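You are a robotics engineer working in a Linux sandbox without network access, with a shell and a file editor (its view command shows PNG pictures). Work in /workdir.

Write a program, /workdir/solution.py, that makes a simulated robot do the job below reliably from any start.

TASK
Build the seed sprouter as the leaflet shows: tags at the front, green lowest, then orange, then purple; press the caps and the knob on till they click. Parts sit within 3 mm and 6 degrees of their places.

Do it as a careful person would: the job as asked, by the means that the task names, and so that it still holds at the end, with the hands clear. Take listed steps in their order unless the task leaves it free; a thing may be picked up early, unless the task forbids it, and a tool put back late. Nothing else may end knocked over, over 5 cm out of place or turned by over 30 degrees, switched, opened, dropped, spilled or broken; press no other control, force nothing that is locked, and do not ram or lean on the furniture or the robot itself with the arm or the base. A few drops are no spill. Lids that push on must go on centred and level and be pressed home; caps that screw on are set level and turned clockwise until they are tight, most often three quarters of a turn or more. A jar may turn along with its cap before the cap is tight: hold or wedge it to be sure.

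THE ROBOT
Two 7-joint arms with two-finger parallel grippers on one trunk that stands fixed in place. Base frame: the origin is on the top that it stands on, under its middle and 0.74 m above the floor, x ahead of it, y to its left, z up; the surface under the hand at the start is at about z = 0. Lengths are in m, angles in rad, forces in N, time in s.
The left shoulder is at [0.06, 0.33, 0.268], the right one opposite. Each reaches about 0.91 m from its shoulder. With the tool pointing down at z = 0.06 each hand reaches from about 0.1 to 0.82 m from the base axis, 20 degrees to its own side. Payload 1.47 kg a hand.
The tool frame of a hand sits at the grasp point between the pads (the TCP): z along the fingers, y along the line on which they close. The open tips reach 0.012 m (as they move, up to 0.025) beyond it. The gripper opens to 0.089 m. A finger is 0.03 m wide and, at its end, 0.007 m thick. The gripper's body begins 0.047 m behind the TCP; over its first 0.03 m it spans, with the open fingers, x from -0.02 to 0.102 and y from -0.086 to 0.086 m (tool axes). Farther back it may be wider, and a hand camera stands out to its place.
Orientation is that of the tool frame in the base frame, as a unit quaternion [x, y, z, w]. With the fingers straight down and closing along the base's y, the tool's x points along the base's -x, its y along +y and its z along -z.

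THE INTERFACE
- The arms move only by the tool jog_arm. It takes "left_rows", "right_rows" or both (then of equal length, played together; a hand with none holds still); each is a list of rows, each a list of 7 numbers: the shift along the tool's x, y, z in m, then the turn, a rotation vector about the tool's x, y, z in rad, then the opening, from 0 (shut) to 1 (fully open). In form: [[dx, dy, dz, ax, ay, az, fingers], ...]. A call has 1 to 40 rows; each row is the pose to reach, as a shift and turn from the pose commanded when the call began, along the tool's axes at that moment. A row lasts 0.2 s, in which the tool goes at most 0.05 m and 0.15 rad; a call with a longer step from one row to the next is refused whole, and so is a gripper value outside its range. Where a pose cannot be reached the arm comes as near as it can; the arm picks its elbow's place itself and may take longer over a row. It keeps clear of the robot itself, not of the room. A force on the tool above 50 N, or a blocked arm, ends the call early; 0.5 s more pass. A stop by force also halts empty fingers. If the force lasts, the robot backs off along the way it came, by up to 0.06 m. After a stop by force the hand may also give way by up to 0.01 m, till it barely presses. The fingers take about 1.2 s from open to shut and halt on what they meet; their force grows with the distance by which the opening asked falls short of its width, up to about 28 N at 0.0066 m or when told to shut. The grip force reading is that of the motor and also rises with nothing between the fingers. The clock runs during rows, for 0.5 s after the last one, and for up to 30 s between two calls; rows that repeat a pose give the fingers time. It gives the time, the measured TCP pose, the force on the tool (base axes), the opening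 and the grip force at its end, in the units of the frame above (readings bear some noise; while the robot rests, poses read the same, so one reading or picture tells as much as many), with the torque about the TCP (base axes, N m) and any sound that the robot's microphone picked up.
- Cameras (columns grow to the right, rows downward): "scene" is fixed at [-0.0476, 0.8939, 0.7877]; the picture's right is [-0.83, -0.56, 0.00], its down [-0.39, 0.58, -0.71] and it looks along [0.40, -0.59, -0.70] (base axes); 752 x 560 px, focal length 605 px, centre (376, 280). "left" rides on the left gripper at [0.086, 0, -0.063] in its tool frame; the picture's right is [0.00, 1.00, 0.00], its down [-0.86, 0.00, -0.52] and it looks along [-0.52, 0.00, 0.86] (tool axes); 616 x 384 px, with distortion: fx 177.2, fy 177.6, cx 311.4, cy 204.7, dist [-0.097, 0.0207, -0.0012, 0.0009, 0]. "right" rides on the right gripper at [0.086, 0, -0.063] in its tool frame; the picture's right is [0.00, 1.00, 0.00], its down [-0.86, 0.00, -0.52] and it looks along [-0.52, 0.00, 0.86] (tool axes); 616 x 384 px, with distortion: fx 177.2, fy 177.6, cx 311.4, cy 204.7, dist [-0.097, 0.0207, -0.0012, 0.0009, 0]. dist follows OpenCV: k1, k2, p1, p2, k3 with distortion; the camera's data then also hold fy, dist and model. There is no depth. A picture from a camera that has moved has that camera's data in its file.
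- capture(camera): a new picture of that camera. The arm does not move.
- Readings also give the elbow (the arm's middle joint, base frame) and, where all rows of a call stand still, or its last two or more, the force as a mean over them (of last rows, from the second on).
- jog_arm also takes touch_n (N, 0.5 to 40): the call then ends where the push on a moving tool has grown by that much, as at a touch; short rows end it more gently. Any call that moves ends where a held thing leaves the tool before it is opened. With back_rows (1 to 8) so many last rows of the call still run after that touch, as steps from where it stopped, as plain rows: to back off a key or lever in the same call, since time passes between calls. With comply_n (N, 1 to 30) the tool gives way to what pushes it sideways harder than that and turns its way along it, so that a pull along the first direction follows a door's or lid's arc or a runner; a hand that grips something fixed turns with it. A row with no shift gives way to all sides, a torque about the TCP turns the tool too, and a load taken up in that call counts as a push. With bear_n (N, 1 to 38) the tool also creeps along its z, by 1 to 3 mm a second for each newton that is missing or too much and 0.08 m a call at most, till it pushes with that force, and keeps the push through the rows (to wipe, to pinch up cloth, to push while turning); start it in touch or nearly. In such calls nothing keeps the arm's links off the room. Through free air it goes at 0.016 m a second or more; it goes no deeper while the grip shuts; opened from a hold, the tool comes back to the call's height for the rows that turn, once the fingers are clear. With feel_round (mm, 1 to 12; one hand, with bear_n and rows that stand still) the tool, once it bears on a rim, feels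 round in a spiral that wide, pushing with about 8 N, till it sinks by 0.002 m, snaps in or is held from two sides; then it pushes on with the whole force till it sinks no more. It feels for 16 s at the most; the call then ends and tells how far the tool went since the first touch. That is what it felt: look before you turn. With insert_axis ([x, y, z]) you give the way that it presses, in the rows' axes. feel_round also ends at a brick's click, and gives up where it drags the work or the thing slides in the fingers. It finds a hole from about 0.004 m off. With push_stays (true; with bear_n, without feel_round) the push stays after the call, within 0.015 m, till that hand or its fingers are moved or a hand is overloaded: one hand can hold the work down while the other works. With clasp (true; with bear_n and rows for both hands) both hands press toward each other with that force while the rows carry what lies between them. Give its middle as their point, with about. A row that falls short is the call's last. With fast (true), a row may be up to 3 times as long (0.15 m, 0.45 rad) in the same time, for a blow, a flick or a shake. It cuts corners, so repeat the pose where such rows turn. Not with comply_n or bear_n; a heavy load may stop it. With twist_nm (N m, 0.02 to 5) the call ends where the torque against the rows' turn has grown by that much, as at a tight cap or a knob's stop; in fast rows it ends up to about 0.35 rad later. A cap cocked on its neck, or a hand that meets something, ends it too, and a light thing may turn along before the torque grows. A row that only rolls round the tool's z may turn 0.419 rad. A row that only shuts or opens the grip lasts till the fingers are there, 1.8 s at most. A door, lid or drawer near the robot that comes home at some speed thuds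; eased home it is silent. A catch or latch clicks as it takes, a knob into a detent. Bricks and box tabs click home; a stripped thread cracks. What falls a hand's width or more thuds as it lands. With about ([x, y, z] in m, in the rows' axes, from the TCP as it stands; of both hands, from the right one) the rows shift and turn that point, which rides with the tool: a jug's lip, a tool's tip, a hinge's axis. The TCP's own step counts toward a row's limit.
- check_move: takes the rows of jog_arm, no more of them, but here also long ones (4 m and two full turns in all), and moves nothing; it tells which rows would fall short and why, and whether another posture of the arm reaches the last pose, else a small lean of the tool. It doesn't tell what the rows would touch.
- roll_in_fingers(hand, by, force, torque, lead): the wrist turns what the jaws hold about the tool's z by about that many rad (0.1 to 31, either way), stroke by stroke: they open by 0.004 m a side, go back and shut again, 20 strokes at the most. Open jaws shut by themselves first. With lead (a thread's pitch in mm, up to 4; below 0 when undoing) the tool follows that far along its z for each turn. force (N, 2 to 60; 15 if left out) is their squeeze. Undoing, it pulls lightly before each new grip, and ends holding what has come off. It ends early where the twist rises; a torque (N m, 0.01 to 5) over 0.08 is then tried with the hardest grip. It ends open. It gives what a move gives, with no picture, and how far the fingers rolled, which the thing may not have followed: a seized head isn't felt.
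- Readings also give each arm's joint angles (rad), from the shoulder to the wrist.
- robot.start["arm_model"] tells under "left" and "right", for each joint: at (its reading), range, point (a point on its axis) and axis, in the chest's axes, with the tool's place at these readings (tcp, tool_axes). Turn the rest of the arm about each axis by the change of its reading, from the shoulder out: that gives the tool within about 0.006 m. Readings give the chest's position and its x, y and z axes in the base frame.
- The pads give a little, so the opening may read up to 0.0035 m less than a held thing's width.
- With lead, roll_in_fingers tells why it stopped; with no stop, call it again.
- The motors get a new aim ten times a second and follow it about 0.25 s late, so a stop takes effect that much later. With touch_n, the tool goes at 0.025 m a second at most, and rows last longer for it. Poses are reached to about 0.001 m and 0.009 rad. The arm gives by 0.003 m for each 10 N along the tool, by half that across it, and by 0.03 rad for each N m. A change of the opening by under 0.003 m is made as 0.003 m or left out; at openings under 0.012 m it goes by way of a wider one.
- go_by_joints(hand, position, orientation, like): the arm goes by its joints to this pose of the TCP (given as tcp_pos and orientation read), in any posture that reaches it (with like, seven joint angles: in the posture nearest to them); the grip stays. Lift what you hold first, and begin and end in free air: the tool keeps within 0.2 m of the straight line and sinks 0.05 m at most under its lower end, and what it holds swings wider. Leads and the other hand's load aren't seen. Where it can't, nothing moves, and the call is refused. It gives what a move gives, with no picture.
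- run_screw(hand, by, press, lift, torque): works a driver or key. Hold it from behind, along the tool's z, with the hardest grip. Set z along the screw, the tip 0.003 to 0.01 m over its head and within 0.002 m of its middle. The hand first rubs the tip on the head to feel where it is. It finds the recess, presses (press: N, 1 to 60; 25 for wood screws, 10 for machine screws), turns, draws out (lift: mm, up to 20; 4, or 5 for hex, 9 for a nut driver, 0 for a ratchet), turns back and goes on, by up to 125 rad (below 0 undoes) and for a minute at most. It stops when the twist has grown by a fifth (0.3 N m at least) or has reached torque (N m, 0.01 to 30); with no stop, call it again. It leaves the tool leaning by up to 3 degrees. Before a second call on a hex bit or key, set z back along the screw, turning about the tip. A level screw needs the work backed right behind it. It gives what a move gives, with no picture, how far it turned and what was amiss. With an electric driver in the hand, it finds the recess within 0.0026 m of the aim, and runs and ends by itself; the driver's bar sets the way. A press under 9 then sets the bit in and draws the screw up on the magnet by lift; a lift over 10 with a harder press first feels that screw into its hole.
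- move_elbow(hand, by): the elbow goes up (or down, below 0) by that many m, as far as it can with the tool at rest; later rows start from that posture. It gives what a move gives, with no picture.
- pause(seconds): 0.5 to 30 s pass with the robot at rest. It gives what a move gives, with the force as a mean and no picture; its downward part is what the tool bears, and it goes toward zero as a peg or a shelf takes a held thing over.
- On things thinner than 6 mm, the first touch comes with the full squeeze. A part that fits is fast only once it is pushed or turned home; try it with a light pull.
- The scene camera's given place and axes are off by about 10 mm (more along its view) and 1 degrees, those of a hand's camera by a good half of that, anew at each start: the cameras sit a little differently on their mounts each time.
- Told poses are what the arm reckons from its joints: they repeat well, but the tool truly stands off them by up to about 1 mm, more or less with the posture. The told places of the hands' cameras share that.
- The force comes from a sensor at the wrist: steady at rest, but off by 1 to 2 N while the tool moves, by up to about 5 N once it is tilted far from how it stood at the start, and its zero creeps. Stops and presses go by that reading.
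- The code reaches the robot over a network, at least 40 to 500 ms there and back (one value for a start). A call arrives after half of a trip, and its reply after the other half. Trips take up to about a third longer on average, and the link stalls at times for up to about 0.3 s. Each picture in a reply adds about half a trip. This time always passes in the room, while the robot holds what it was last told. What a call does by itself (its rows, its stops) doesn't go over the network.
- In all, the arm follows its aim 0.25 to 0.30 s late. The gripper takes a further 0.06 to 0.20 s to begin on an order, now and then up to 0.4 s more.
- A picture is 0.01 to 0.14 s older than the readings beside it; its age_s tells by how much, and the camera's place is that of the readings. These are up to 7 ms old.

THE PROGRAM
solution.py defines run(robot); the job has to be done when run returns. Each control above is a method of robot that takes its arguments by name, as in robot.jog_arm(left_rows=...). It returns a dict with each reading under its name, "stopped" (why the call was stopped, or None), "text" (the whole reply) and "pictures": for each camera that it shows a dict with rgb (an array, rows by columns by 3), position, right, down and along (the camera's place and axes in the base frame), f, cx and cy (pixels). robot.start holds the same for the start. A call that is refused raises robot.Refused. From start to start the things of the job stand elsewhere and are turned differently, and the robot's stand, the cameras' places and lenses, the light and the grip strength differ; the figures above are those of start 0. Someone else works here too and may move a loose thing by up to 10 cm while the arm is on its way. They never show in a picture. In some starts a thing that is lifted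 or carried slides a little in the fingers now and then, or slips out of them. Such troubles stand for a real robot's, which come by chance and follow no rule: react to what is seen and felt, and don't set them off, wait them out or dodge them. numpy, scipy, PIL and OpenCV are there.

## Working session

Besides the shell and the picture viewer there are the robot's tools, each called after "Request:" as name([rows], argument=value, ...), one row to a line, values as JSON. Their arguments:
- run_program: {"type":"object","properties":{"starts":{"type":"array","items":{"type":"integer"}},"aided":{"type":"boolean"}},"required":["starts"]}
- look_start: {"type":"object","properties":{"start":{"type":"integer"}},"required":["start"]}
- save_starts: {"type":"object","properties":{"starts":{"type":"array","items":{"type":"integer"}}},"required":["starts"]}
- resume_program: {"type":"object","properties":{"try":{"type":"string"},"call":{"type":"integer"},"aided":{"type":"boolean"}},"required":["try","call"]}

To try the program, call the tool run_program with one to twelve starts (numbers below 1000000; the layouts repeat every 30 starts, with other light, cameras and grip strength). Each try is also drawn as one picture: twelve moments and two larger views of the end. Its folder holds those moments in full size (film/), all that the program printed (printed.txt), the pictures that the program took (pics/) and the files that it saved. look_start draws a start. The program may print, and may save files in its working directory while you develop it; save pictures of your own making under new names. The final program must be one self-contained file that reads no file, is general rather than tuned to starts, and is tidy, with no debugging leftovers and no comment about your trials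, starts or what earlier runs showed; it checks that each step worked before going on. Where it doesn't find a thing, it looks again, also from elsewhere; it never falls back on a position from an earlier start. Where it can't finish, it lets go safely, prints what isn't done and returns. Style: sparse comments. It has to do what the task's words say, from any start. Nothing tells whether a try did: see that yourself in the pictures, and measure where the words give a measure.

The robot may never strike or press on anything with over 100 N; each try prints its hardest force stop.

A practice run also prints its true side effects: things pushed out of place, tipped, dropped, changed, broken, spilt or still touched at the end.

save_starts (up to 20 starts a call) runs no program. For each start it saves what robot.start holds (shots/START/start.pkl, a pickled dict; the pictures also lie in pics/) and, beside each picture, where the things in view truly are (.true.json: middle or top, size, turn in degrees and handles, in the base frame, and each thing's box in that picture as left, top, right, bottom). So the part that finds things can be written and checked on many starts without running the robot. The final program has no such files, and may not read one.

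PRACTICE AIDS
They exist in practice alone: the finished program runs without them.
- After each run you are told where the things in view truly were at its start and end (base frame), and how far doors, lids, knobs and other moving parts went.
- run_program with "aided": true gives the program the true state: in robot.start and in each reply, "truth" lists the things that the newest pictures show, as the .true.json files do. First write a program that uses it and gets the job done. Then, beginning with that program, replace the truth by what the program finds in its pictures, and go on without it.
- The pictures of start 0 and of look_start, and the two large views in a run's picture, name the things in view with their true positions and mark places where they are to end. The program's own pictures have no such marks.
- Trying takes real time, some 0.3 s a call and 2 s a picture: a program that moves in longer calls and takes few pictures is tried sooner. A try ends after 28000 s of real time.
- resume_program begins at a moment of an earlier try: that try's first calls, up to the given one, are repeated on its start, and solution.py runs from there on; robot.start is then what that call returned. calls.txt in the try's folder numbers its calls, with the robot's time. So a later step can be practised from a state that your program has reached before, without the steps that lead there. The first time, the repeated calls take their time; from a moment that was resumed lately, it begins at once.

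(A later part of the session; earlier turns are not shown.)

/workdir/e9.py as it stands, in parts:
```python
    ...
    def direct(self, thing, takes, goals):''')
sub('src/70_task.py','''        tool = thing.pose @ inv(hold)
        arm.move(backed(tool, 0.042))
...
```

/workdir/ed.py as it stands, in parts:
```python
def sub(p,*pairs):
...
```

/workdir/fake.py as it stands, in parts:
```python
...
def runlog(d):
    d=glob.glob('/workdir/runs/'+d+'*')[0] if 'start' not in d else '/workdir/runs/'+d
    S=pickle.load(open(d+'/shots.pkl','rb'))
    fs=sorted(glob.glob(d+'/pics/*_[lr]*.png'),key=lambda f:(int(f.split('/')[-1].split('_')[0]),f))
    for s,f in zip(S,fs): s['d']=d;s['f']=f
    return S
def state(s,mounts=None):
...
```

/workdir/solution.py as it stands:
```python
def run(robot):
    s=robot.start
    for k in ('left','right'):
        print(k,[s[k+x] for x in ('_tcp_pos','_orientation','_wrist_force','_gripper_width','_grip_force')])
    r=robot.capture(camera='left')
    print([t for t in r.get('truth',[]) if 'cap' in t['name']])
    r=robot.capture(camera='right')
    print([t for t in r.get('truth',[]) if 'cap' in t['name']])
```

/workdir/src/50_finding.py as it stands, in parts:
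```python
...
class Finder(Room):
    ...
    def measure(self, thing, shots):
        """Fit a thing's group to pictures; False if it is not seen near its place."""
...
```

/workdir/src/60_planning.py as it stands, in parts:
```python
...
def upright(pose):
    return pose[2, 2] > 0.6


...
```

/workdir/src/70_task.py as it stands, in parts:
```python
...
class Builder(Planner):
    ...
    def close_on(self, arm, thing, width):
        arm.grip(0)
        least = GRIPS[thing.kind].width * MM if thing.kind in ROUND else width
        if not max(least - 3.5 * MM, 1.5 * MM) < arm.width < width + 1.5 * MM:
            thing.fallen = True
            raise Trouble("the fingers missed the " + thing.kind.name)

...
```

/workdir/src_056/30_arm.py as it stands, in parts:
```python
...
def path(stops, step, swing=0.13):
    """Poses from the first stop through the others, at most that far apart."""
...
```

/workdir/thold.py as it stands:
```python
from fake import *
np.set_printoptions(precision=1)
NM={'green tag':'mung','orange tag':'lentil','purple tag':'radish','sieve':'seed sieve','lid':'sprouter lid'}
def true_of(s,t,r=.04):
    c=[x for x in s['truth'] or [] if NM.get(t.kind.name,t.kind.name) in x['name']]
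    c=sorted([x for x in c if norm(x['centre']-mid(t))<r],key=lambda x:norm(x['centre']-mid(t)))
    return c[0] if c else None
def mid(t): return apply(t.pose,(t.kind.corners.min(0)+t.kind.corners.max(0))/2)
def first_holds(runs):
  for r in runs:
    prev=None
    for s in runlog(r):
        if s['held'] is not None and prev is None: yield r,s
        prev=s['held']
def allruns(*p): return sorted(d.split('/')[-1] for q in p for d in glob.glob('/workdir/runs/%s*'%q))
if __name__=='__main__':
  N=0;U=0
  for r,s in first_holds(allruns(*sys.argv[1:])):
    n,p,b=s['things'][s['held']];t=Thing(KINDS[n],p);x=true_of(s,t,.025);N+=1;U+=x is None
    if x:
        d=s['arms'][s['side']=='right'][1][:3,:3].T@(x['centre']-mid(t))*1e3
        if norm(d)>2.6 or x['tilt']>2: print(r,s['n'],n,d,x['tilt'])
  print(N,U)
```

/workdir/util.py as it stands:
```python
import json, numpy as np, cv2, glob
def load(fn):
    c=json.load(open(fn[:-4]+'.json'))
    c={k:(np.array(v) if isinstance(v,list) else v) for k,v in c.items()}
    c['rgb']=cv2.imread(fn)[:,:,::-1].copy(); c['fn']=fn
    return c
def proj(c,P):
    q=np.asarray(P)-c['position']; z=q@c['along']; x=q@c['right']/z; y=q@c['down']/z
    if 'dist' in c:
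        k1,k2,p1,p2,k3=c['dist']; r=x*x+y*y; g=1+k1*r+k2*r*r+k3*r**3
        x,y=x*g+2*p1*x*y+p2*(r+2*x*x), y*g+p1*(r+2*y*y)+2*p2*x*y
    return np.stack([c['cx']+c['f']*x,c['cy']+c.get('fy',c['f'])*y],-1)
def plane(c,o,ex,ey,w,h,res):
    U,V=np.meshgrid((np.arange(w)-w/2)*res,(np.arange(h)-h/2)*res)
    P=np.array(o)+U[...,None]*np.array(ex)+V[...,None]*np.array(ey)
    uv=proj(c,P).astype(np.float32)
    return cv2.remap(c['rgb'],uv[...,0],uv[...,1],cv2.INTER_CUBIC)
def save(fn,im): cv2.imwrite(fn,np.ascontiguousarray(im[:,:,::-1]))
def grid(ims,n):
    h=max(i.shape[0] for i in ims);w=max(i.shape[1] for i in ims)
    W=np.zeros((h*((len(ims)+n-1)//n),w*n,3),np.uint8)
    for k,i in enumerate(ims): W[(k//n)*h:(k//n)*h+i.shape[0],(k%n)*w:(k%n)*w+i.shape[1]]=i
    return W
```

```bash
cd /workdir && cat t204b.py; cat fake.py; grep -v "jog_arm\|rate" runs/055_start204/log.txt | tail -50 | cut -c1-200
```

```text
from thold import *
import fake
def log54(r='054_start204'):
    d='/workdir/runs/'+r;S=pickle.load(open(d+'/shots.pkl','rb'))
    fs=sorted(glob.glob(d+'/pics/*_[lr]*.png'),key=lambda f:(int(f.split('/')[-1].split('_')[0]),f))
    for s,f in zip(S[::-1],fs[::-1]): s['d']='/workdir/runs/052_start204';s['f']=f
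    return S
if __name__=='__main__':
    S=log54();ims=[]
    for a,b in ((76,78),(78,80),(80,86),(86,88)):
        s=at(S,a);W,sh=state(s);W2,_=state(at(S,b));cap=W2.things[-1]
        x=true_of(s,cap);print(a,cap.middle*1e3,x and (x['centre'],x['yaw']),yaw_of(cap.pose)/DEG)
        z=5;u=(sh.project(cap.middle)+.5)*z
        ims.append(cv2.getRectSubPix(draw(sh,[cap],z),(260,260),(float(u[0]),float(u[1]))))
    sheet(ims,4)
from util import *
import pickle,time,sys
exec(''.join(open(f).read() for f in sorted(glob.glob('/workdir/src/*.py'))))
np.set_printoptions(precision=4,suppress=True,linewidth=170)
class Fake:
    class Refused(Exception): pass
    def __init__(s,n,d=None):
        s.start=pickle.load(open(f'/workdir/shots/{n%30}/start.pkl','rb'))
        if d:
            for side in ('left','right'): s.start['pictures'][side]['rgb']=cv2.imread(d+'/pics/000_%s.png'%side)[:,:,::-1].copy()
def truth(s):
    T={}
    for f in glob.glob(f'/workdir/shots/{s%30}/pics/*.true.json'):
        for t in json.load(open(f))['things']:
            t['pose']=flat(*t['centre'],t['yaw']*DEG)
            if 'tray' in t['name']: t['pose']=t['pose']@shift(y=.0125)
            T[(t['name'],tuple(t['centre']))]=t
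    return list(T.values())
def mkshots(W,S):
    out=[]
    for side,pic,st in S:
        for a,(q,p,w) in zip(W.arms,st): a.q,a.pose,a.width=q,p,w;a.aim=p;a.opening=w
        a=W.arms[side=='right'];o=W.other(a)
        out.append(Shot(pic,a,np.vstack([a.forward(a.q)[1],o.balls(o.q),a.column,o.column])))
    return out
def draw(shot,things,z=1,r=2):
    im=cv2.resize((shot.image*(.6+.4*shot.free[...,None])).astype(np.uint8),None,fx=z,fy=z,interpolation=cv2.INTER_CUBIC)
    for t in things:
        e=shot.edges(t,Boxes([x for x in things if x.base is t.base and len(x.kind.bodies+x.kind.marks)>1]),Boxes([o for o in things if o is not t]),r)
        if e:
            for u,o in zip(shot.project(e[0]),e[2]): cv2.circle(im,tuple(int(round((b+.5)*z-.5)) for b in u),0 if z<2 else 1,(0,0,255) if abs(o)<1 else (255,0,255),-1)
    return im
KINDS={k.name:k for k in KIT+TAGS+[DIVIDER]}
def runlog(d):
    d=glob.glob('/workdir/runs/'+d+'*')[0] if 'start' not in d else '/workdir/runs/'+d
    S=pickle.load(open(d+'/shots.pkl','rb'))
    fs=sorted(glob.glob(d+'/pics/*_[lr]*.png'),key=lambda f:(int(f.split('/')[-1].split('_')[0]),f))
    for s,f in zip(S,fs): s['d']=d;s['f']=f
    return S
def state(s,mounts=None):
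    W=Builder(Fake(int(s['d'].split('start')[-1]),s['d']));W.note=print
    for a,m in zip(W.arms,mounts or s['mounts']): a.mount=m
    pic=dict(s['pic']);pic['rgb']=cv2.imread(s['f'])[:,:,::-1].copy()
    W.things=[Thing(KINDS[n],p) for n,p,b in s['things']]
    for t,(n,p,b) in zip(W.things,s['things']):
        if b!=n: t.base=next(x for x in W.things if x.kind.name==b)
    sh=mkshots(W,[(s['side'],pic,s['arms'])])[0]
    if s['held'] is not None: sh.arm.held=W.things[s['held']];sh.arm.hold=inv(sh.arm.pose)@sh.arm.held.pose
    W.table=s.get('table') if s.get('table') is not None else np.float32([[0,-.6],[.75,-.6],[.75,.7],[0,.7]])[:,None]
    return W,sh
def at(S,n): return [s for s in S if s['n']<=n][-1]
def crop(sh,p,r=24,z=4,txt='',im=None,g=1):
    u=sh.project(p);im=sh.image if im is None else im
    c=cv2.getRectSubPix(np.uint8(255*(np.clip(im,0,255)/255)**g),(2*r,2*r),(float(u[0]),float(u[1])));c=cv2.resize(c,None,fx=z,fy=z,interpolation=cv2.INTER_CUBIC)
    cv2.putText(c,txt,(2,12),0,.42,(0,0,255),1);return c
def sheet(ims,n,f='v/a.png'):
    ims=ims+[ims[0]*0]*(-len(ims)%n)
    cv2.imwrite('/workdir/'+f,np.vstack([np.hstack(ims[i:i+n]) for i in range(0,len(ims),n)])[:,:,::-1])
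def events(run,word):
    import re
    return [(int(l.split()[0][1:]),l) for l in open('/workdir/runs/%s/log.txt'%run) if l[0]=='#' and re.search(word,l)]
#56 t626 refine cap 0.667 [-0.65  0.   -0.  ]
#58 t630 TROUBLE the fingers met something above the cap
#60 t634 plan (14.2s)
#60 t634 plan cap right 4.946 False [ 0.59 -0.29  0.01]
#62 t654 seen 3.248 0.075
#64 t657 refine cap 0.9 [-0.1 -0.  -0. ]
#66 t662 TROUBLE the fingers met something above the cap
#68 t665 FELL [ 476.93 -269.65   20.3 ]
#70 t668 overlook 0.488 -0.265 (0.3s)
#70 t668 looks (0.41, [488.0, -265.0, 20.0]) (0.33, [485.0, -268.0, 25.0]) (0.11, [470.0, -268.0, 20.0])
#78 t684 measure rack True [ 470.71 -227.89    0.  ] -105.149 (0.1s)
#78 t684 looks (0.59, [489.0, -265.0, 20.0]) (0.23, [487.0, -267.0, 25.0])
#78 t684 EXAMINE 4 0.704
#78 t684 find_part [ 488. -265.   20.] tilt 90 err [1. 0. 0.] true tilt 88 (4.2s)
#78 t684 plan (14.0s)
#78 t684 plan cap right 5.684 False [ 0.59 -0.29  0.01]
#80 t706 seen 0.232 0.024
#82 t709 refine cap 0.8 [ 0.47 -0.    0.  ]
#85 t716 TROUBLE the fingers missed the cap
#87 t719 plan (14.6s)
#87 t719 plan cap right 7.423 False [ 0.19 -0.04  0.01]
#89 t739 seen 1.564 0.062
#91 t746     go_by_joints right {} pos [ 498.1 -275.    86.3] F [-0.3, -0.6, 1.1] w 0.036 
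#92 t746 refine cap 0.885 [-0.06 -0.    0.  ]
#94 t751 TROUBLE the fingers met something above the cap
#96 t755 plan (14.7s)
#96 t755 plan cap right 6.933 False [ 0.19 -0.04  0.01]
#98 t773 seen 2.938 0.183
#98 t773 plan (14.9s)
#98 t773 plan cap right 6.918 False [ 0.19 -0.04  0.01]
#100 t790 seen 0.204 0.012
#102 t792 refine cap 0.87 [ 0.02 -0.    0.  ]
#105 t799 close_on 22.644 15.0 (0.0s)
#110 t812 down 0.201
#115 t827     go_by_joints left {} pos [209.7 -56.   54.6] F [-0.4, 0.7, 0.0] w 0.089 
#116 t827 mouth 0.36 False 0.126
#116 t827 plan (13.5s)
#116 t827 plan cap right 1.163 False [ 0.38 -0.11  0.01]
#119 t851     go_by_joints right {} pos [ 235.9 -102.3   94.5] F [-0.2, -0.2, -0.1] w 0.088 
#120 t851 seen 1.288 0.062
#122 t854 refine cap 0.8 [-0.96  0.    0.  ]
#125 t861 close_on 14.6 15.0 (0.0s)
#130 t872 down -0.099
#132 t876 plan (2.8s)
#132 t876 plan cap right 1.222 False [ 0.2  -0.05  0.  ]
#134 t885 seen 1.354 0.004
#136 t890 refine cap 0.793 [0.65 0.   0.  ]
#139 t897 close_on 14.6 15.0 (0.0s)
#144 t911 down -0.931
#146 t914 end
```

```bash
cd /workdir && python3 - <<'E'
from ed import sub
sub('src/70_task.py','''        least = GRIPS[thing.kind].width * MM if thing.kind in ROUND else width
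        if not max(least - 3.5 * MM, 1.5 * MM) < arm.width < width + 1.5 * MM:
''','''        least = most = width
        if thing.kind in ROUND and not upright(thing.pose):
            least, most = GRIPS[thing.kind].width * MM, width + 2 * MM
        if not max(least - 3.5 * MM, 1.5 * MM) < arm.width < most + 1.5 * MM:
''')
E
./build.sh; awk 'length>100' solution.py; ls -d runs/051* | head -3; ls runs/051_start*/pics 2>/dev/null | wc -l
cat > track.py <<'E'
from thold import *
import fake,os
d=[d for d in sorted(glob.glob('/workdir/runs/051*')) if os.path.exists(d+'/pics')][0]
S=runlog(d.split('/')[-1]);seen=set()
for s in S:
    key=tuple(n for n,p,b in s['things'] if b=='rack')
    if key and key not in seen:
        seen.add(key);W,sh=state(s);r=next(t for t in W.things if t.kind is RACK);p=r.pose
        print(key,W.measure(r,[sh]),gap(p,r.pose))
E
python3 track.py
```

```text
runs/051_start177
runs/051_start179
runs/051_start183
2683
('rack', 'divider', 'divider', 'divider', 'green tag', 'orange tag', 'purple tag') True (np.float64(0.000830166338016499), np.float64(0.010651228128519883))
('rack', 'divider', 'divider', 'divider', 'orange tag', 'purple tag') False (np.float64(8.271806125530277e-25), np.float64(1.3319514858445854e-17))
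('rack', 'divider', 'divider', 'orange tag', 'purple tag') False (np.float64(1.1443916996305594e-16), np.float64(1.0283926075137204e-17))
('rack', 'divider', 'divider', 'purple tag') False (np.float64(5.551115123125783e-17), np.float64(1.0718780811723881e-17))
('rack', 'divider', 'purple tag') False (np.float64(2.7755575615628914e-17), np.float64(8.991214425554001e-18))
('rack', 'divider') False (np.float64(0.0), np.float64(1.683357720939925e-17))
('rack',) False (np.float64(1.1102230246251565e-16), np.float64(1.637849809337471e-17))
```

```bash
cd /workdir && cp solution.py solution_058.py && rm -rf src_058 && cp -r src src_058 && df -h . | tail -1
```

```text
/dev/vda        252G  7.9G   74G  10% /
```

Request:
run_program(starts=[231,234,217,218,219,220,221,222,223,224,225,227])

```text
start 231: the program ran to its end; ended at 1696 s after 711 calls; force stops 0; side effects: none; picture: runs/058_start231/film.png
truly, at the start (base frame, m): sprouter basin middle [0.367, 0.142, 0.023], turned -91.0 degrees; sprouting tray middle [0.327, 0.296, 0.021], turned -88.0 degrees; seed sieve middle [0.197, 0.107, 0.014], turned -58.0 degrees; sieve divider middle [0.457, -0.274, 0.017], turned -75.0 degrees; mung tag middle [0.511, -0.169, 0.019], turned -75.0 degrees; sprouting tray middle [0.507, 0.352, 0.021], turned -4.0 degrees; seed sieve middle [0.5, -0.038, 0.014], turned -166.0 degrees; sieve divider middle [0.495, -0.263, 0.017], turned -75.0 degrees; lentil tag middle [0.434, -0.19, 0.019], turned -75.0 degrees; seed sieve middle [0.302, -0.089, 0.014], turned -83.0 degrees; sieve divider middle [0.534, -0.253, 0.017], turned -75.0 degrees; radish tag middle [0.472, -0.179, 0.019], turned -75.0 degrees; sprouting tray middle [0.266, 0.5, 0.021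], turned -66.0 degrees; sprouter lid middle [0.486, 0.549, 0.013], turned 165.0 degrees; siphon cap middle [0.273, -0.003, 0.008], turned -167.0 degrees; siphon cap middle [0.149, 0.308, 0.008], turned 89.0 degrees
truly, at the end (base frame, m): sprouter basin middle [0.367, 0.143, 0.023], turned -91.0 degrees; sprouting tray middle [0.354, 0.143, 0.06], turned -91.0 degrees; seed sieve middle [0.366, 0.143, 0.057], turned -91.0 degrees; mung tag middle [0.289, 0.145, 0.064], turned 89.0 degrees; sprouting tray middle [0.355, 0.143, 0.095], turned -91.0 degrees; seed sieve middle [0.367, 0.143, 0.092], turned -91.0 degrees; lentil tag middle [0.289, 0.145, 0.099], turned 89.0 degrees; seed sieve middle [0.368, 0.143, 0.127], turned -91.0 degrees; radish tag middle [0.29, 0.145, 0.134], turned 89.0 degrees; sprouting tray middle [0.355, 0.143, 0.13], turned -91.0 degrees; sprouter lid middle [0.367, 0.143, 0.157], turned 89.0 degrees; siphon cap middle [0.393, 0.117, 0.126], turned 156.0 degrees; siphon cap middle [0.393, 0.117, 0.091], turned -113.0 degrees; lid knob middle [0.367, 0.143, 0.167], turned 159.0 degrees; slotted parts board middle [0.487, -0.24, 0.007], turned -75.0 degrees
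Setback: no way to take the cap.
Setback: no way to take the cap.
Setback: no way to take the cap.
Setback: the divider does not go in.
Setback: the cap has shifted in the fingers.
Setback: the cap is not where it was.
Setback: the cap is not where it was.
The sprouter is built.

start 234: the program ran to its end; ended at 1169 s after 558 calls; force stops 0; side effects: none; picture: runs/058_start234/film.png
truly, at the start (base frame, m): sprouter basin middle [0.413, 0.174, 0.023], turned 91.0 degrees; sprouting tray middle [0.312, 0.325, 0.021], turned -90.0 degrees; seed sieve middle [0.311, 0.012, 0.014], turned 170.0 degrees; sieve divider middle [0.427, -0.215, 0.017], turned -107.0 degrees; mung tag middle [0.528, -0.155, 0.019], turned -107.0 degrees; sprouting tray middle [0.527, 0.344, 0.021], turned -106.0 degrees; seed sieve middle [0.464, -0.006, 0.014], turned -155.0 degrees; sieve divider middle [0.465, -0.227, 0.017], turned -107.0 degrees; lentil tag middle [0.451, -0.132, 0.019], turned -107.0 degrees; seed sieve middle [0.262, -0.16, 0.014], turned -102.0 degrees; sieve divider middle [0.503, -0.238, 0.017], turned -107.0 degrees; radish tag middle [0.49, -0.143, 0.019], turned -107.0 degrees; sprouting tray middle [0.304, 0.508, 0.021], turned -118.0 degrees; sprouter lid middle [0.601, 0.559, 0.013], turned -172.0 degrees; siphon cap middle [0.14, 0.237, 0.008], turned 151.0 degrees; siphon cap middle [0.183, 0.135, 0.008], turned -166.0 degrees
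truly, at the end (base frame, m): sprouter basin middle [0.413, 0.174, 0.023], turned 91.0 degrees; sprouting tray middle [0.425, 0.174, 0.06], turned 91.0 degrees; seed sieve middle [0.412, 0.174, 0.092], turned 91.0 degrees; mung tag middle [0.491, 0.176, 0.064], turned -89.0 degrees; sprouting tray middle [0.425, 0.174, 0.095], turned 91.0 degrees; seed sieve middle [0.414, 0.174, 0.057], turned 91.0 degrees; lentil tag middle [0.491, 0.175, 0.099], turned -89.0 degrees; seed sieve middle [0.412, 0.174, 0.127], turned 91.0 degrees; sieve divider middle [0.412, 0.175, 0.13], turned -88.0 degrees; radish tag middle [0.49, 0.176, 0.134], turned -89.0 degrees; sprouting tray middle [0.425, 0.174, 0.13], turned 91.0 degrees; sprouter lid middle [0.412, 0.173, 0.157], turned -89.0 degrees; lid knob middle [0.412, 0.173, 0.167], turned 143.0 degrees; slotted parts board middle [0.472, -0.203, 0.007], turned -106.0 degrees
The sprouter is built.

start 217: the program ran to its end; ended at 1345 s after 573 calls; force stops 0; side effects: none; picture: runs/058_start217/film.png
truly, at the start (base frame, m): sprouter basin middle [0.41, 0.157, 0.023], turned -88.0 degrees; sprouting tray middle [0.245, 0.324, 0.021], turned 165.0 degrees; seed sieve middle [0.127, 0.095, 0.014], turned -94.0 degrees; sieve divider middle [0.455, -0.234, 0.017], turned -86.0 degrees; mung tag middle [0.528, -0.142, 0.019], turned -86.0 degrees; sprouting tray middle [0.483, 0.364, 0.021], turned -88.0 degrees; seed sieve middle [0.466, -0.009, 0.014], turned -19.0 degrees; sieve divider middle [0.495, -0.231, 0.017], turned -86.0 degrees; lentil tag middle [0.448, -0.147, 0.019], turned -86.0 degrees; seed sieve middle [0.232, -0.134, 0.014], turned -79.0 degrees; sieve divider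 middle [0.535, -0.228, 0.017], turned -86.0 degrees; radish tag middle [0.488, -0.144, 0.019], turned -86.0 degrees; sprouting tray middle [0.239, 0.591, 0.021], turned 166.0 degrees; sprouter lid middle [0.608, 0.51, 0.013], turned -103.0 degrees; siphon cap middle [0.409, 0.503, 0.008], turned 179.0 degrees; siphon cap middle [0.35, 0.504, 0.008], turned 82.0 degrees
truly, at the end (base frame, m): sprouter basin middle [0.41, 0.157, 0.023], turned -88.0 degrees; sprouting tray middle [0.398, 0.158, 0.095], turned -88.0 degrees; seed sieve middle [0.41, 0.159, 0.092], turned -88.0 degrees; mung tag middle [0.332, 0.156, 0.064], turned 92.0 degrees; sprouting tray middle [0.398, 0.157, 0.06], turned -88.0 degrees; seed sieve middle [0.411, 0.158, 0.057], turned -88.0 degrees; lentil tag middle [0.333, 0.156, 0.099], turned 92.0 degrees; seed sieve middle [0.411, 0.159, 0.127], turned -88.0 degrees; radish tag middle [0.333, 0.157, 0.134], turned 92.0 degrees; sprouting tray middle [0.399, 0.158, 0.13], turned -88.0 degrees; sprouter lid middle [0.411, 0.159, 0.157], turned -178.0 degrees; siphon cap middle [0.438, 0.133, 0.091], turned -126.0 degrees; siphon cap middle [0.438, 0.133, 0.126], turned 180.0 degrees; siphon cap middle [0.437, 0.132, 0.056], turned 160.0 degrees; lid knob middle [0.411, 0.159, 0.167], turned -29.0 degrees; slotted parts board middle [0.492, -0.206, 0.007], turned -86.0 degrees
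Setback: the tray is not where it was.
The sprouter is built.

start 218: the program ran to its end; ended at 1154 s after 524 calls; force stops 0; side effects: none; picture: runs/058_start218/film.png
truly, at the start (base frame, m): sprouter basin middle [0.447, 0.165, 0.023], turned -80.0 degrees; sprouting tray middle [0.266, 0.354, 0.021], turned -119.0 degrees; seed sieve middle [0.187, 0.135, 0.014], turned 10.0 degrees; sieve divider middle [0.488, -0.266, 0.017], turned -66.0 degrees; mung tag middle [0.526, -0.154, 0.019], turned -66.0 degrees; sprouting tray middle [0.488, 0.325, 0.021], turned -90.0 degrees; seed sieve middle [0.425, -0.015, 0.014], turned -73.0 degrees; sieve divider middle [0.525, -0.25, 0.017], turned -66.0 degrees; lentil tag middle [0.453, -0.187, 0.019], turned -66.0 degrees; seed sieve middle [0.237, -0.124, 0.014], turned -88.0 degrees; sieve divider middle [0.561, -0.234, 0.017], turned -66.0 degrees; radish tag middle [0.489, -0.171, 0.019], turned -66.0 degrees; sprouting tray middle [0.307, 0.569, 0.021], turned -115.0 degrees; sprouter lid middle [0.496, 0.522, 0.013], turned -33.0 degrees; siphon cap middle [0.306, 0.053, 0.008], turned -14.0 degrees; siphon cap middle [0.479, 0.413, 0.008], turned 143.0 degrees
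truly, at the end (base frame, m): sprouter basin middle [0.447, 0.165, 0.023], turned -80.0 degrees; sprouting tray middle [0.435, 0.164, 0.095], turned -80.0 degrees; seed sieve middle [0.446, 0.165, 0.092], turned -80.0 degrees; sieve divider middle [0.447, 0.164, 0.13], turned 100.0 degrees; mung tag middle [0.37, 0.152, 0.064], turned -80.0 degrees; sprouting tray middle [0.435, 0.164, 0.06], turned -80.0 degrees; seed sieve middle [0.448, 0.166, 0.057], turned -80.0 degrees; sieve divider middle [0.446, 0.166, 0.095], turned 100.0 degrees; lentil tag middle [0.37, 0.153, 0.099], turned 100.0 degrees; seed sieve middle [0.447, 0.165, 0.127], turned -80.0 degrees; sieve divider middle [0.448, 0.165, 0.06], turned -80.0 degrees; radish tag middle [0.369, 0.152, 0.134], turned 100.0 degrees; sprouting tray middle [0.434, 0.163, 0.13], turned -80.0 degrees; sprouter lid middle [0.446, 0.165, 0.157], turned -80.0 degrees; siphon cap middle [0.477, 0.145, 0.091], turned 142.0 degrees; siphon cap middle [0.476, 0.144, 0.127], turned 153.0 degrees
The sprouter is built.

start 219: the program ran to its end; ended at 1248 s after 533 calls; force stops 0; side effects: none; picture: runs/058_start219/film.png
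truly, at the start (base frame, m): sprouter basin middle [0.38, 0.186, 0.023], turned 91.0 degrees; sprouting tray middle [0.282, 0.373, 0.021], turned 180.0 degrees; seed sieve middle [0.239, 0.052, 0.014], turned -91.0 degrees; sieve divider middle [0.373, -0.15, 0.017], turned -108.0 degrees; mung tag middle [0.476, -0.091, 0.019], turned -108.0 degrees; sprouting tray middle [0.433, 0.37, 0.021], turned -86.0 degrees; seed sieve middle [0.383, 0.032, 0.014], turned -86.0 degrees; sieve divider middle [0.411, -0.162, 0.017], turned -108.0 degrees; lentil tag middle [0.4, -0.067, 0.019], turned -108.0 degrees; seed sieve middle [0.193, -0.114, 0.014], turned -53.0 degrees; sieve divider middle [0.449, -0.174, 0.017], turned -108.0 degrees; radish tag middle [0.438, -0.079, 0.019], turned -108.0 degrees; sprouting tray middle [0.166, 0.593, 0.021], turned -37.0 degrees; sprouter lid middle [0.415, 0.548, 0.013], turned -143.0 degrees; siphon cap middle [0.241, 0.193, 0.008], turned 51.0 degrees; siphon cap middle [0.186, 0.151, 0.008], turned -143.0 degrees
truly, at the end (base frame, m): sprouter basin middle [0.38, 0.186, 0.023], turned 91.0 degrees; sprouting tray middle [0.393, 0.185, 0.095], turned 91.0 degrees; seed sieve middle [0.38, 0.184, 0.092], turned 92.0 degrees; mung tag middle [0.459, 0.186, 0.064], turned 91.0 degrees; sprouting tray middle [0.393, 0.185, 0.06], turned 91.0 degrees; seed sieve middle [0.381, 0.186, 0.057], turned 91.0 degrees; lentil tag middle [0.459, 0.187, 0.099], turned 91.0 degrees; seed sieve middle [0.38, 0.184, 0.127], turned 91.0 degrees; radish tag middle [0.457, 0.186, 0.134], turned 91.0 degrees; sprouting tray middle [0.393, 0.184, 0.13], turned 91.0 degrees; sprouter lid middle [0.38, 0.184, 0.157], turned -89.0 degrees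; lid knob middle [0.38, 0.184, 0.167], turned -107.0 degrees
The sprouter is built.

start 220: the program ran to its end; ended at 1313 s after 614 calls; force stops 0; side effects: none; picture: runs/058_start220/film.png
truly, at the start (base frame, m): sprouter basin middle [0.42, 0.265, 0.023], turned 0.0 degrees; sprouting tray middle [0.278, 0.447, 0.021], turned -35.0 degrees; seed sieve middle [0.299, 0.076, 0.014], turned -95.0 degrees; sieve divider middle [0.453, -0.106, 0.017], turned -87.0 degrees; mung tag middle [0.528, -0.014, 0.019], turned -87.0 degrees; sprouting tray middle [0.493, 0.433, 0.021], turned -90.0 degrees; seed sieve middle [0.462, 0.106, 0.014], turned 161.0 degrees; sieve divider middle [0.493, -0.103, 0.017], turned -87.0 degrees; lentil tag middle [0.448, -0.019, 0.019], turned -87.0 degrees; seed sieve middle [0.306, -0.095, 0.014], turned -78.0 degrees; sieve divider middle [0.533, -0.101, 0.017], turned -87.0 degrees; radish tag middle [0.488, -0.017, 0.019], turned -87.0 degrees; sprouting tray middle [0.294, 0.684, 0.021], turned 44.0 degrees; sprouter lid middle [0.521, 0.624, 0.013], turned -26.0 degrees; siphon cap middle [0.229, 0.306, 0.008], turned -36.0 degrees; siphon cap middle [0.306, 0.195, 0.008], turned -138.0 degrees
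truly, at the end (base frame, m): sprouter basin middle [0.42, 0.265, 0.023], turned 0.0 degrees; sprouting tray middle [0.42, 0.252, 0.095], turned -1.0 degrees; seed sieve middle [0.42, 0.264, 0.092], turned -1.0 degrees; mung tag middle [0.419, 0.186, 0.064], turned 179.0 degrees; sprouting tray middle [0.42, 0.252, 0.06], turned -1.0 degrees; seed sieve middle [0.42, 0.264, 0.057], turned -1.0 degrees; sieve divider middle [0.42, 0.264, 0.095], turned -1.0 degrees; lentil tag middle [0.42, 0.186, 0.099], turned 0.0 degrees; seed sieve middle [0.421, 0.264, 0.127], turned -1.0 degrees; sieve divider middle [0.421, 0.264, 0.13], turned 179.0 degrees; radish tag middle [0.42, 0.186, 0.134], turned -1.0 degrees; sprouting tray middle [0.42, 0.252, 0.13], turned 0.0 degrees; sprouter lid middle [0.42, 0.265, 0.157], turned 90.0 degrees; lid knob middle [0.42, 0.265, 0.167], turned 131.0 degrees
Setback: the cap left the fingers.
Setback: the green tag left the fingers.
Setback: the green tag left the fingers.
Setback: the sieve left the fingers.
The sprouter is built.

start 221: the program ran to its end; ended at 1528 s after 619 calls; force stops 0; side effects: none; picture: runs/058_start221/film.png
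truly, at the start (base frame, m): sprouter basin middle [0.368, 0.221, 0.023], turned 178.0 degrees; sprouting tray middle [0.241, 0.417, 0.021], turned -98.0 degrees; seed sieve middle [0.265, 0.035, 0.014], turned -90.0 degrees; sieve divider middle [0.397, -0.172, 0.017], turned -114.0 degrees; mung tag middle [0.506, -0.125, 0.019], turned -114.0 degrees; sprouting tray middle [0.418, 0.378, 0.021], turned -86.0 degrees; seed sieve middle [0.429, 0.03, 0.014], turned -137.0 degrees; sieve divider middle [0.434, -0.188, 0.017], turned -114.0 degrees; lentil tag middle [0.433, -0.092, 0.019], turned -114.0 degrees; seed sieve middle [0.23, -0.138, 0.014], turned -74.0 degrees; sieve divider middle [0.47, -0.204, 0.017], turned -114.0 degrees; radish tag middle [0.469, -0.109, 0.019], turned -114.0 degrees; sprouting tray middle [0.278, 0.633, 0.021], turned -87.0 degrees; sprouter lid middle [0.555, 0.558, 0.013], turned -45.0 degrees; siphon cap middle [0.266, 0.278, 0.008], turned 107.0 degrees; siphon cap middle [0.113, 0.018, 0.008], turned -177.0 degrees
truly, at the end (base frame, m): sprouter basin middle [0.368, 0.221, 0.023], turned 178.0 degrees; sprouting tray middle [0.367, 0.233, 0.095], turned 178.0 degrees; seed sieve middle [0.367, 0.221, 0.092], turned 178.0 degrees; mung tag middle [0.371, 0.299, 0.064], turned -2.0 degrees; sprouting tray middle [0.368, 0.233, 0.06], turned 178.0 degrees; seed sieve middle [0.368, 0.221, 0.057], turned 178.0 degrees; lentil tag middle [0.37, 0.299, 0.099], turned 178.0 degrees; seed sieve middle [0.366, 0.22, 0.127], turned 178.0 degrees; sieve divider middle [0.366, 0.22, 0.13], turned 178.0 degrees; radish tag middle [0.369, 0.298, 0.134], turned 178.0 degrees; sprouting tray middle [0.367, 0.233, 0.13], turned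 178.0 degrees; sprouter lid middle [0.366, 0.221, 0.157], turned -92.0 degrees; siphon cap middle [0.34, 0.195, 0.126], turned 129.0 degrees; siphon cap middle [0.34, 0.195, 0.091], turned 51.0 degrees; siphon cap middle [0.34, 0.196, 0.056], turned -171.0 degrees; lid knob middle [0.366, 0.221, 0.167], turned -170.0 degrees
Setback: the knob is not where it was.
The sprouter is built.

start 222: the program ran to its end; ended at 1075 s after 531 calls; force stops 0; side effects: none; picture: runs/058_start222/film.png
truly, at the start (base frame, m): sprouter basin middle [0.379, -0.033, 0.023], turned -79.0 degrees; sprouting tray middle [0.313, 0.125, 0.021], turned -90.0 degrees; seed sieve middle [0.144, -0.113, 0.014], turned 157.0 degrees; sieve divider middle [0.437, -0.372, 0.017], turned -100.0 degrees; mung tag middle [0.531, -0.3, 0.019], turned -100.0 degrees; sprouting tray middle [0.488, 0.125, 0.021], turned -90.0 degrees; seed sieve middle [0.445, -0.188, 0.014], turned -92.0 degrees; sieve divider middle [0.477, -0.379, 0.017], turned -100.0 degrees; lentil tag middle [0.453, -0.286, 0.019], turned -100.0 degrees; seed sieve middle [0.283, -0.334, 0.014], turned -58.0 degrees; sieve divider middle [0.516, -0.386, 0.017], turned -100.0 degrees; radish tag middle [0.492, -0.293, 0.019], turned -100.0 degrees; sprouting tray middle [0.329, 0.361, 0.021], turned 32.0 degrees; sprouter lid middle [0.508, 0.319, 0.013], turned -83.0 degrees; siphon cap middle [0.359, 0.23, 0.008], turned 158.0 degrees; siphon cap middle [0.532, -0.006, 0.008], turned 2.0 degrees
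truly, at the end (base frame, m): sprouter basin middle [0.379, -0.033, 0.023], turned -79.0 degrees; sprouting tray middle [0.367, -0.036, 0.06], turned -79.0 degrees; seed sieve middle [0.38, -0.034, 0.092], turned -79.0 degrees; mung tag middle [0.304, -0.048, 0.064], turned -79.0 degrees; sprouting tray middle [0.368, -0.037, 0.095], turned -79.0 degrees; seed sieve middle [0.379, -0.034, 0.057], turned -79.0 degrees; sieve divider middle [0.38, -0.034, 0.095], turned -79.0 degrees; lentil tag middle [0.304, -0.049, 0.099], turned -79.0 degrees; seed sieve middle [0.379, -0.034, 0.127], turned -79.0 degrees; radish tag middle [0.303, -0.049, 0.134], turned -79.0 degrees; sprouting tray middle [0.368, -0.037, 0.13], turned -79.0 degrees; sprouter lid middle [0.38, -0.034, 0.157], turned -79.0 degrees; siphon cap middle [0.41, -0.055, 0.126], turned 158.0 degrees; lid knob middle [0.38, -0.034, 0.167], turned 142.0 degrees; slotted parts board middle [0.481, -0.354, 0.007], turned -100.0 degrees
The sprouter is built.

start 223: the program ran to its end; ended at 1614 s after 648 calls; force stops 0; side effects: none; picture: runs/058_start223/film.png
truly, at the start (base frame, m): sprouter basin middle [0.453, 0.151, 0.023], turned -82.0 degrees; sprouting tray middle [0.317, 0.338, 0.021], turned -92.0 degrees; seed sieve middle [0.257, 0.049, 0.014], turned -177.0 degrees; sieve divider middle [0.5, -0.224, 0.017], turned -98.0 degrees; mung tag middle [0.591, -0.148, 0.019], turned -98.0 degrees; sprouting tray middle [0.486, 0.323, 0.021], turned -85.0 degrees; seed sieve middle [0.48, -0.021, 0.014], turned 108.0 degrees; sieve divider middle [0.54, -0.229, 0.017], turned -98.0 degrees; lentil tag middle [0.512, -0.137, 0.019], turned -98.0 degrees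; seed sieve middle [0.253, -0.104, 0.014], turned -93.0 degrees; sieve divider middle [0.58, -0.234, 0.017], turned -98.0 degrees; radish tag middle [0.551, -0.143, 0.019], turned -98.0 degrees; sprouting tray middle [0.277, 0.512, 0.021], turned -75.0 degrees; sprouter lid middle [0.547, 0.523, 0.013], turned -7.0 degrees; siphon cap middle [0.314, 0.227, 0.008], turned -143.0 degrees; siphon cap middle [0.292, 0.126, 0.008], turned 5.0 degrees
truly, at the end (base frame, m): sprouter basin middle [0.453, 0.151, 0.023], turned -82.0 degrees; sprouting tray middle [0.441, 0.15, 0.095], turned -82.0 degrees; seed sieve middle [0.454, 0.152, 0.092], turned -82.0 degrees; sieve divider middle [0.454, 0.152, 0.06], turned -82.0 degrees; mung tag middle [0.376, 0.141, 0.064], turned 98.0 degrees; sprouting tray middle [0.441, 0.15, 0.06], turned -82.0 degrees; seed sieve middle [0.454, 0.152, 0.057], turned -82.0 degrees; sieve divider middle [0.454, 0.153, 0.095], turned -81.0 degrees; lentil tag middle [0.376, 0.14, 0.099], turned -82.0 degrees; seed sieve middle [0.453, 0.152, 0.127], turned -82.0 degrees; sieve divider middle [0.454, 0.152, 0.13], turned 99.0 degrees; radish tag middle [0.376, 0.14, 0.134], turned -82.0 degrees; sprouting tray middle [0.441, 0.15, 0.13], turned -82.0 degrees; sprouter lid middle [0.453, 0.151, 0.157], turned 8.0 degrees; siphon cap middle [0.483, 0.13, 0.091], turned -72.0 degrees; siphon cap middle [0.483, 0.13, 0.056], turned -28.0 degrees
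Setback: a tray close by had to be found again.
Setback: the divider left the fingers.
Setback: the lid does not go in.
The sprouter is built.

start 224: the program ran to its end; ended at 1227 s after 526 calls; force stops 0; side effects: none; picture: runs/058_start224/film.png
truly, at the start (base frame, m): sprouter basin middle [0.421, 0.158, 0.023], turned 0.0 degrees; sprouting tray middle [0.272, 0.366, 0.021], turned 5.0 degrees; seed sieve middle [0.311, -0.015, 0.014], turned -98.0 degrees; sieve divider middle [0.434, -0.238, 0.017], turned -87.0 degrees; mung tag middle [0.51, -0.148, 0.019], turned -87.0 degrees; sprouting tray middle [0.451, 0.338, 0.021], turned -77.0 degrees; seed sieve middle [0.453, -0.019, 0.014], turned -100.0 degrees; sieve divider middle [0.473, -0.237, 0.017], turned -87.0 degrees; lentil tag middle [0.43, -0.151, 0.019], turned -87.0 degrees; seed sieve middle [0.309, -0.154, 0.014], turned -106.0 degrees; sieve divider middle [0.513, -0.235, 0.017], turned -87.0 degrees; radish tag middle [0.47, -0.15, 0.019], turned -87.0 degrees; sprouting tray middle [0.243, 0.55, 0.021], turned -15.0 degrees; sprouter lid middle [0.549, 0.567, 0.013], turned 114.0 degrees; siphon cap middle [0.246, 0.218, 0.008], turned 87.0 degrees; siphon cap middle [0.299, 0.11, 0.008], turned 177.0 degrees
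truly, at the end (base frame, m): sprouter basin middle [0.421, 0.159, 0.023], turned 0.0 degrees; sprouting tray middle [0.422, 0.147, 0.095], turned 0.0 degrees; seed sieve middle [0.422, 0.16, 0.092], turned 0.0 degrees; sieve divider middle [0.422, 0.159, 0.06], turned 0.0 degrees; mung tag middle [0.421, 0.081, 0.064], turned 180.0 degrees; sprouting tray middle [0.421, 0.147, 0.06], turned 0.0 degrees; seed sieve middle [0.422, 0.16, 0.057], turned 0.0 degrees; sieve divider middle [0.421, 0.16, 0.095], turned -180.0 degrees; lentil tag middle [0.422, 0.082, 0.099], turned 0.0 degrees; seed sieve middle [0.421, 0.159, 0.127], turned 0.0 degrees; sieve divider middle [0.421, 0.159, 0.13], turned 0.0 degrees; radish tag middle [0.421, 0.082, 0.134], turned 180.0 degrees; sprouting tray middle [0.421, 0.147, 0.13], turned 0.0 degrees; sprouter lid middle [0.421, 0.159, 0.157], turned 90.0 degrees; siphon cap middle [0.447, 0.185, 0.126], turned -55.0 degrees; siphon cap middle [0.447, 0.185, 0.056], turned -125.0 degrees
Setback: the tray is not where it was.
Setback: the left arm did not arrive (None).
The sprouter is built.

start 225: the program ran to its end; ended at 1437 s after 619 calls; force stops 0; side effects: none; picture: runs/058_start225/film.png
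truly, at the start (base frame, m): sprouter basin middle [0.405, -0.256, 0.023], turned 173.0 degrees; sprouting tray middle [0.279, -0.076, 0.021], turned 86.0 degrees; seed sieve middle [0.322, -0.424, 0.014], turned 74.0 degrees; sieve divider middle [0.425, -0.62, 0.017], turned -90.0 degrees; mung tag middle [0.505, -0.533, 0.019], turned -90.0 degrees; sprouting tray middle [0.45, -0.067, 0.021], turned -86.0 degrees; seed sieve middle [0.67, -0.583, 0.014], turned 72.0 degrees; sieve divider middle [0.465, -0.62, 0.017], turned -90.0 degrees; lentil tag middle [0.425, -0.533, 0.019], turned -90.0 degrees; seed sieve middle [0.279, -0.577, 0.014], turned -93.0 degrees; sieve divider middle [0.505, -0.62, 0.017], turned -90.0 degrees; radish tag middle [0.465, -0.533, 0.019], turned -90.0 degrees; sprouting tray middle [0.276, 0.148, 0.021], turned 5.0 degrees; sprouter lid middle [0.531, 0.123, 0.013], turned -177.0 degrees; siphon cap middle [0.29, -0.314, 0.008], turned -29.0 degrees; siphon cap middle [0.382, 0.118, 0.008], turned -121.0 degrees
truly, at the end (base frame, m): sprouter basin middle [0.405, -0.256, 0.023], turned 173.0 degrees; sprouting tray middle [0.408, -0.243, 0.095], turned 174.0 degrees; seed sieve middle [0.406, -0.255, 0.057], turned 173.0 degrees; sieve divider middle [0.406, -0.256, 0.06], turned -7.0 degrees; mung tag middle [0.415, -0.178, 0.064], turned -7.0 degrees; sprouting tray middle [0.407, -0.243, 0.06], turned 173.0 degrees; seed sieve middle [0.407, -0.256, 0.127], turned 174.0 degrees; sieve divider middle [0.406, -0.256, 0.095], turned 174.0 degrees; lentil tag middle [0.415, -0.178, 0.099], turned 174.0 degrees; seed sieve middle [0.407, -0.256, 0.092], turned 174.0 degrees; sieve divider middle [0.407, -0.256, 0.13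], turned 174.0 degrees; radish tag middle [0.415, -0.178, 0.134], turned -6.0 degrees; sprouting tray middle [0.408, -0.243, 0.13], turned 174.0 degrees; sprouter lid middle [0.406, -0.255, 0.157], turned -6.0 degrees; siphon cap middle [0.377, -0.278, 0.056], turned -178.0 degrees; siphon cap middle [0.377, -0.278, 0.091], turned 48.0 degrees
Setback: the cap had slid off the pads.
Setback: the cap had slid off the pads.
The sprouter is built.

start 227: the program ran to its end; ended at 1073 s after 520 calls; force stops 0; side effects: none; picture: runs/058_start227/film.png
truly, at the start (base frame, m): sprouter basin middle [0.431, -0.254, 0.023], turned 24.0 degrees; sprouting tray middle [0.298, -0.061, 0.021], turned -89.0 degrees; seed sieve middle [0.262, -0.422, 0.014], turned 98.0 degrees; sieve divider middle [0.477, -0.628, 0.017], turned -69.0 degrees; mung tag middle [0.521, -0.518, 0.019], turned -69.0 degrees; sprouting tray middle [0.47, -0.05, 0.021], turned -96.0 degrees; seed sieve middle [0.476, -0.418, 0.014], turned -91.0 degrees; sieve divider middle [0.515, -0.613, 0.017], turned -69.0 degrees; lentil tag middle [0.446, -0.547, 0.019], turned -69.0 degrees; seed sieve middle [0.228, -0.568, 0.014], turned -108.0 degrees; sieve divider middle [0.552, -0.599, 0.017], turned -69.0 degrees; radish tag middle [0.483, -0.532, 0.019], turned -69.0 degrees; sprouting tray middle [0.198, 0.121, 0.021], turned -42.0 degrees; sprouter lid middle [0.51, 0.139, 0.013], turned 13.0 degrees; siphon cap middle [0.35, -0.383, 0.008], turned -70.0 degrees; siphon cap middle [0.23, -0.268, 0.008], turned 137.0 degrees
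truly, at the end (base frame, m): sprouter basin middle [0.431, -0.254, 0.023], turned 24.0 degrees; sprouting tray middle [0.437, -0.264, 0.095], turned 24.0 degrees; seed sieve middle [0.432, -0.253, 0.092], turned 24.0 degrees; sieve divider middle [0.433, -0.253, 0.13], turned 24.0 degrees; mung tag middle [0.463, -0.324, 0.064], turned 24.0 degrees; sprouting tray middle [0.437, -0.265, 0.06], turned 24.0 degrees; seed sieve middle [0.432, -0.254, 0.057], turned 24.0 degrees; sieve divider middle [0.433, -0.253, 0.095], turned 24.0 degrees; lentil tag middle [0.464, -0.324, 0.099], turned 24.0 degrees; seed sieve middle [0.432, -0.253, 0.127], turned 24.0 degrees; sieve divider middle [0.432, -0.254, 0.06], turned 24.0 degrees; radish tag middle [0.464, -0.324, 0.134], turned 24.0 degrees; sprouting tray middle [0.437, -0.264, 0.13], turned 24.0 degrees; sprouter lid middle [0.432, -0.253, 0.157], turned 24.0 degrees; siphon cap middle [0.446, -0.218, 0.126], turned -72.0 degrees; siphon cap middle [0.445, -0.219, 0.056], turned -33.0 degrees
The sprouter is built.
```

```bash
cd /workdir && cat ends.py; python3 ends.py 058
```

```text
import sys,glob,cv2,numpy as np
ims=[]
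for d in sorted(glob.glob('runs/%s_*'%sys.argv[1])):
    im=cv2.imread(sorted(glob.glob(d+'/film/*.png'))[-1]);im=cv2.resize(im,(470,350),interpolation=cv2.INTER_AREA)
    cv2.putText(im,d.split('start')[1],(4,20),0,.7,(0,255,255),2);ims.append(im)
ims+=[ims[0]*0]*(-len(ims)%4)
cv2.imwrite('v/a.png',np.vstack([np.hstack(ims[i:i+4]) for i in range(0,len(ims),4)]))
```

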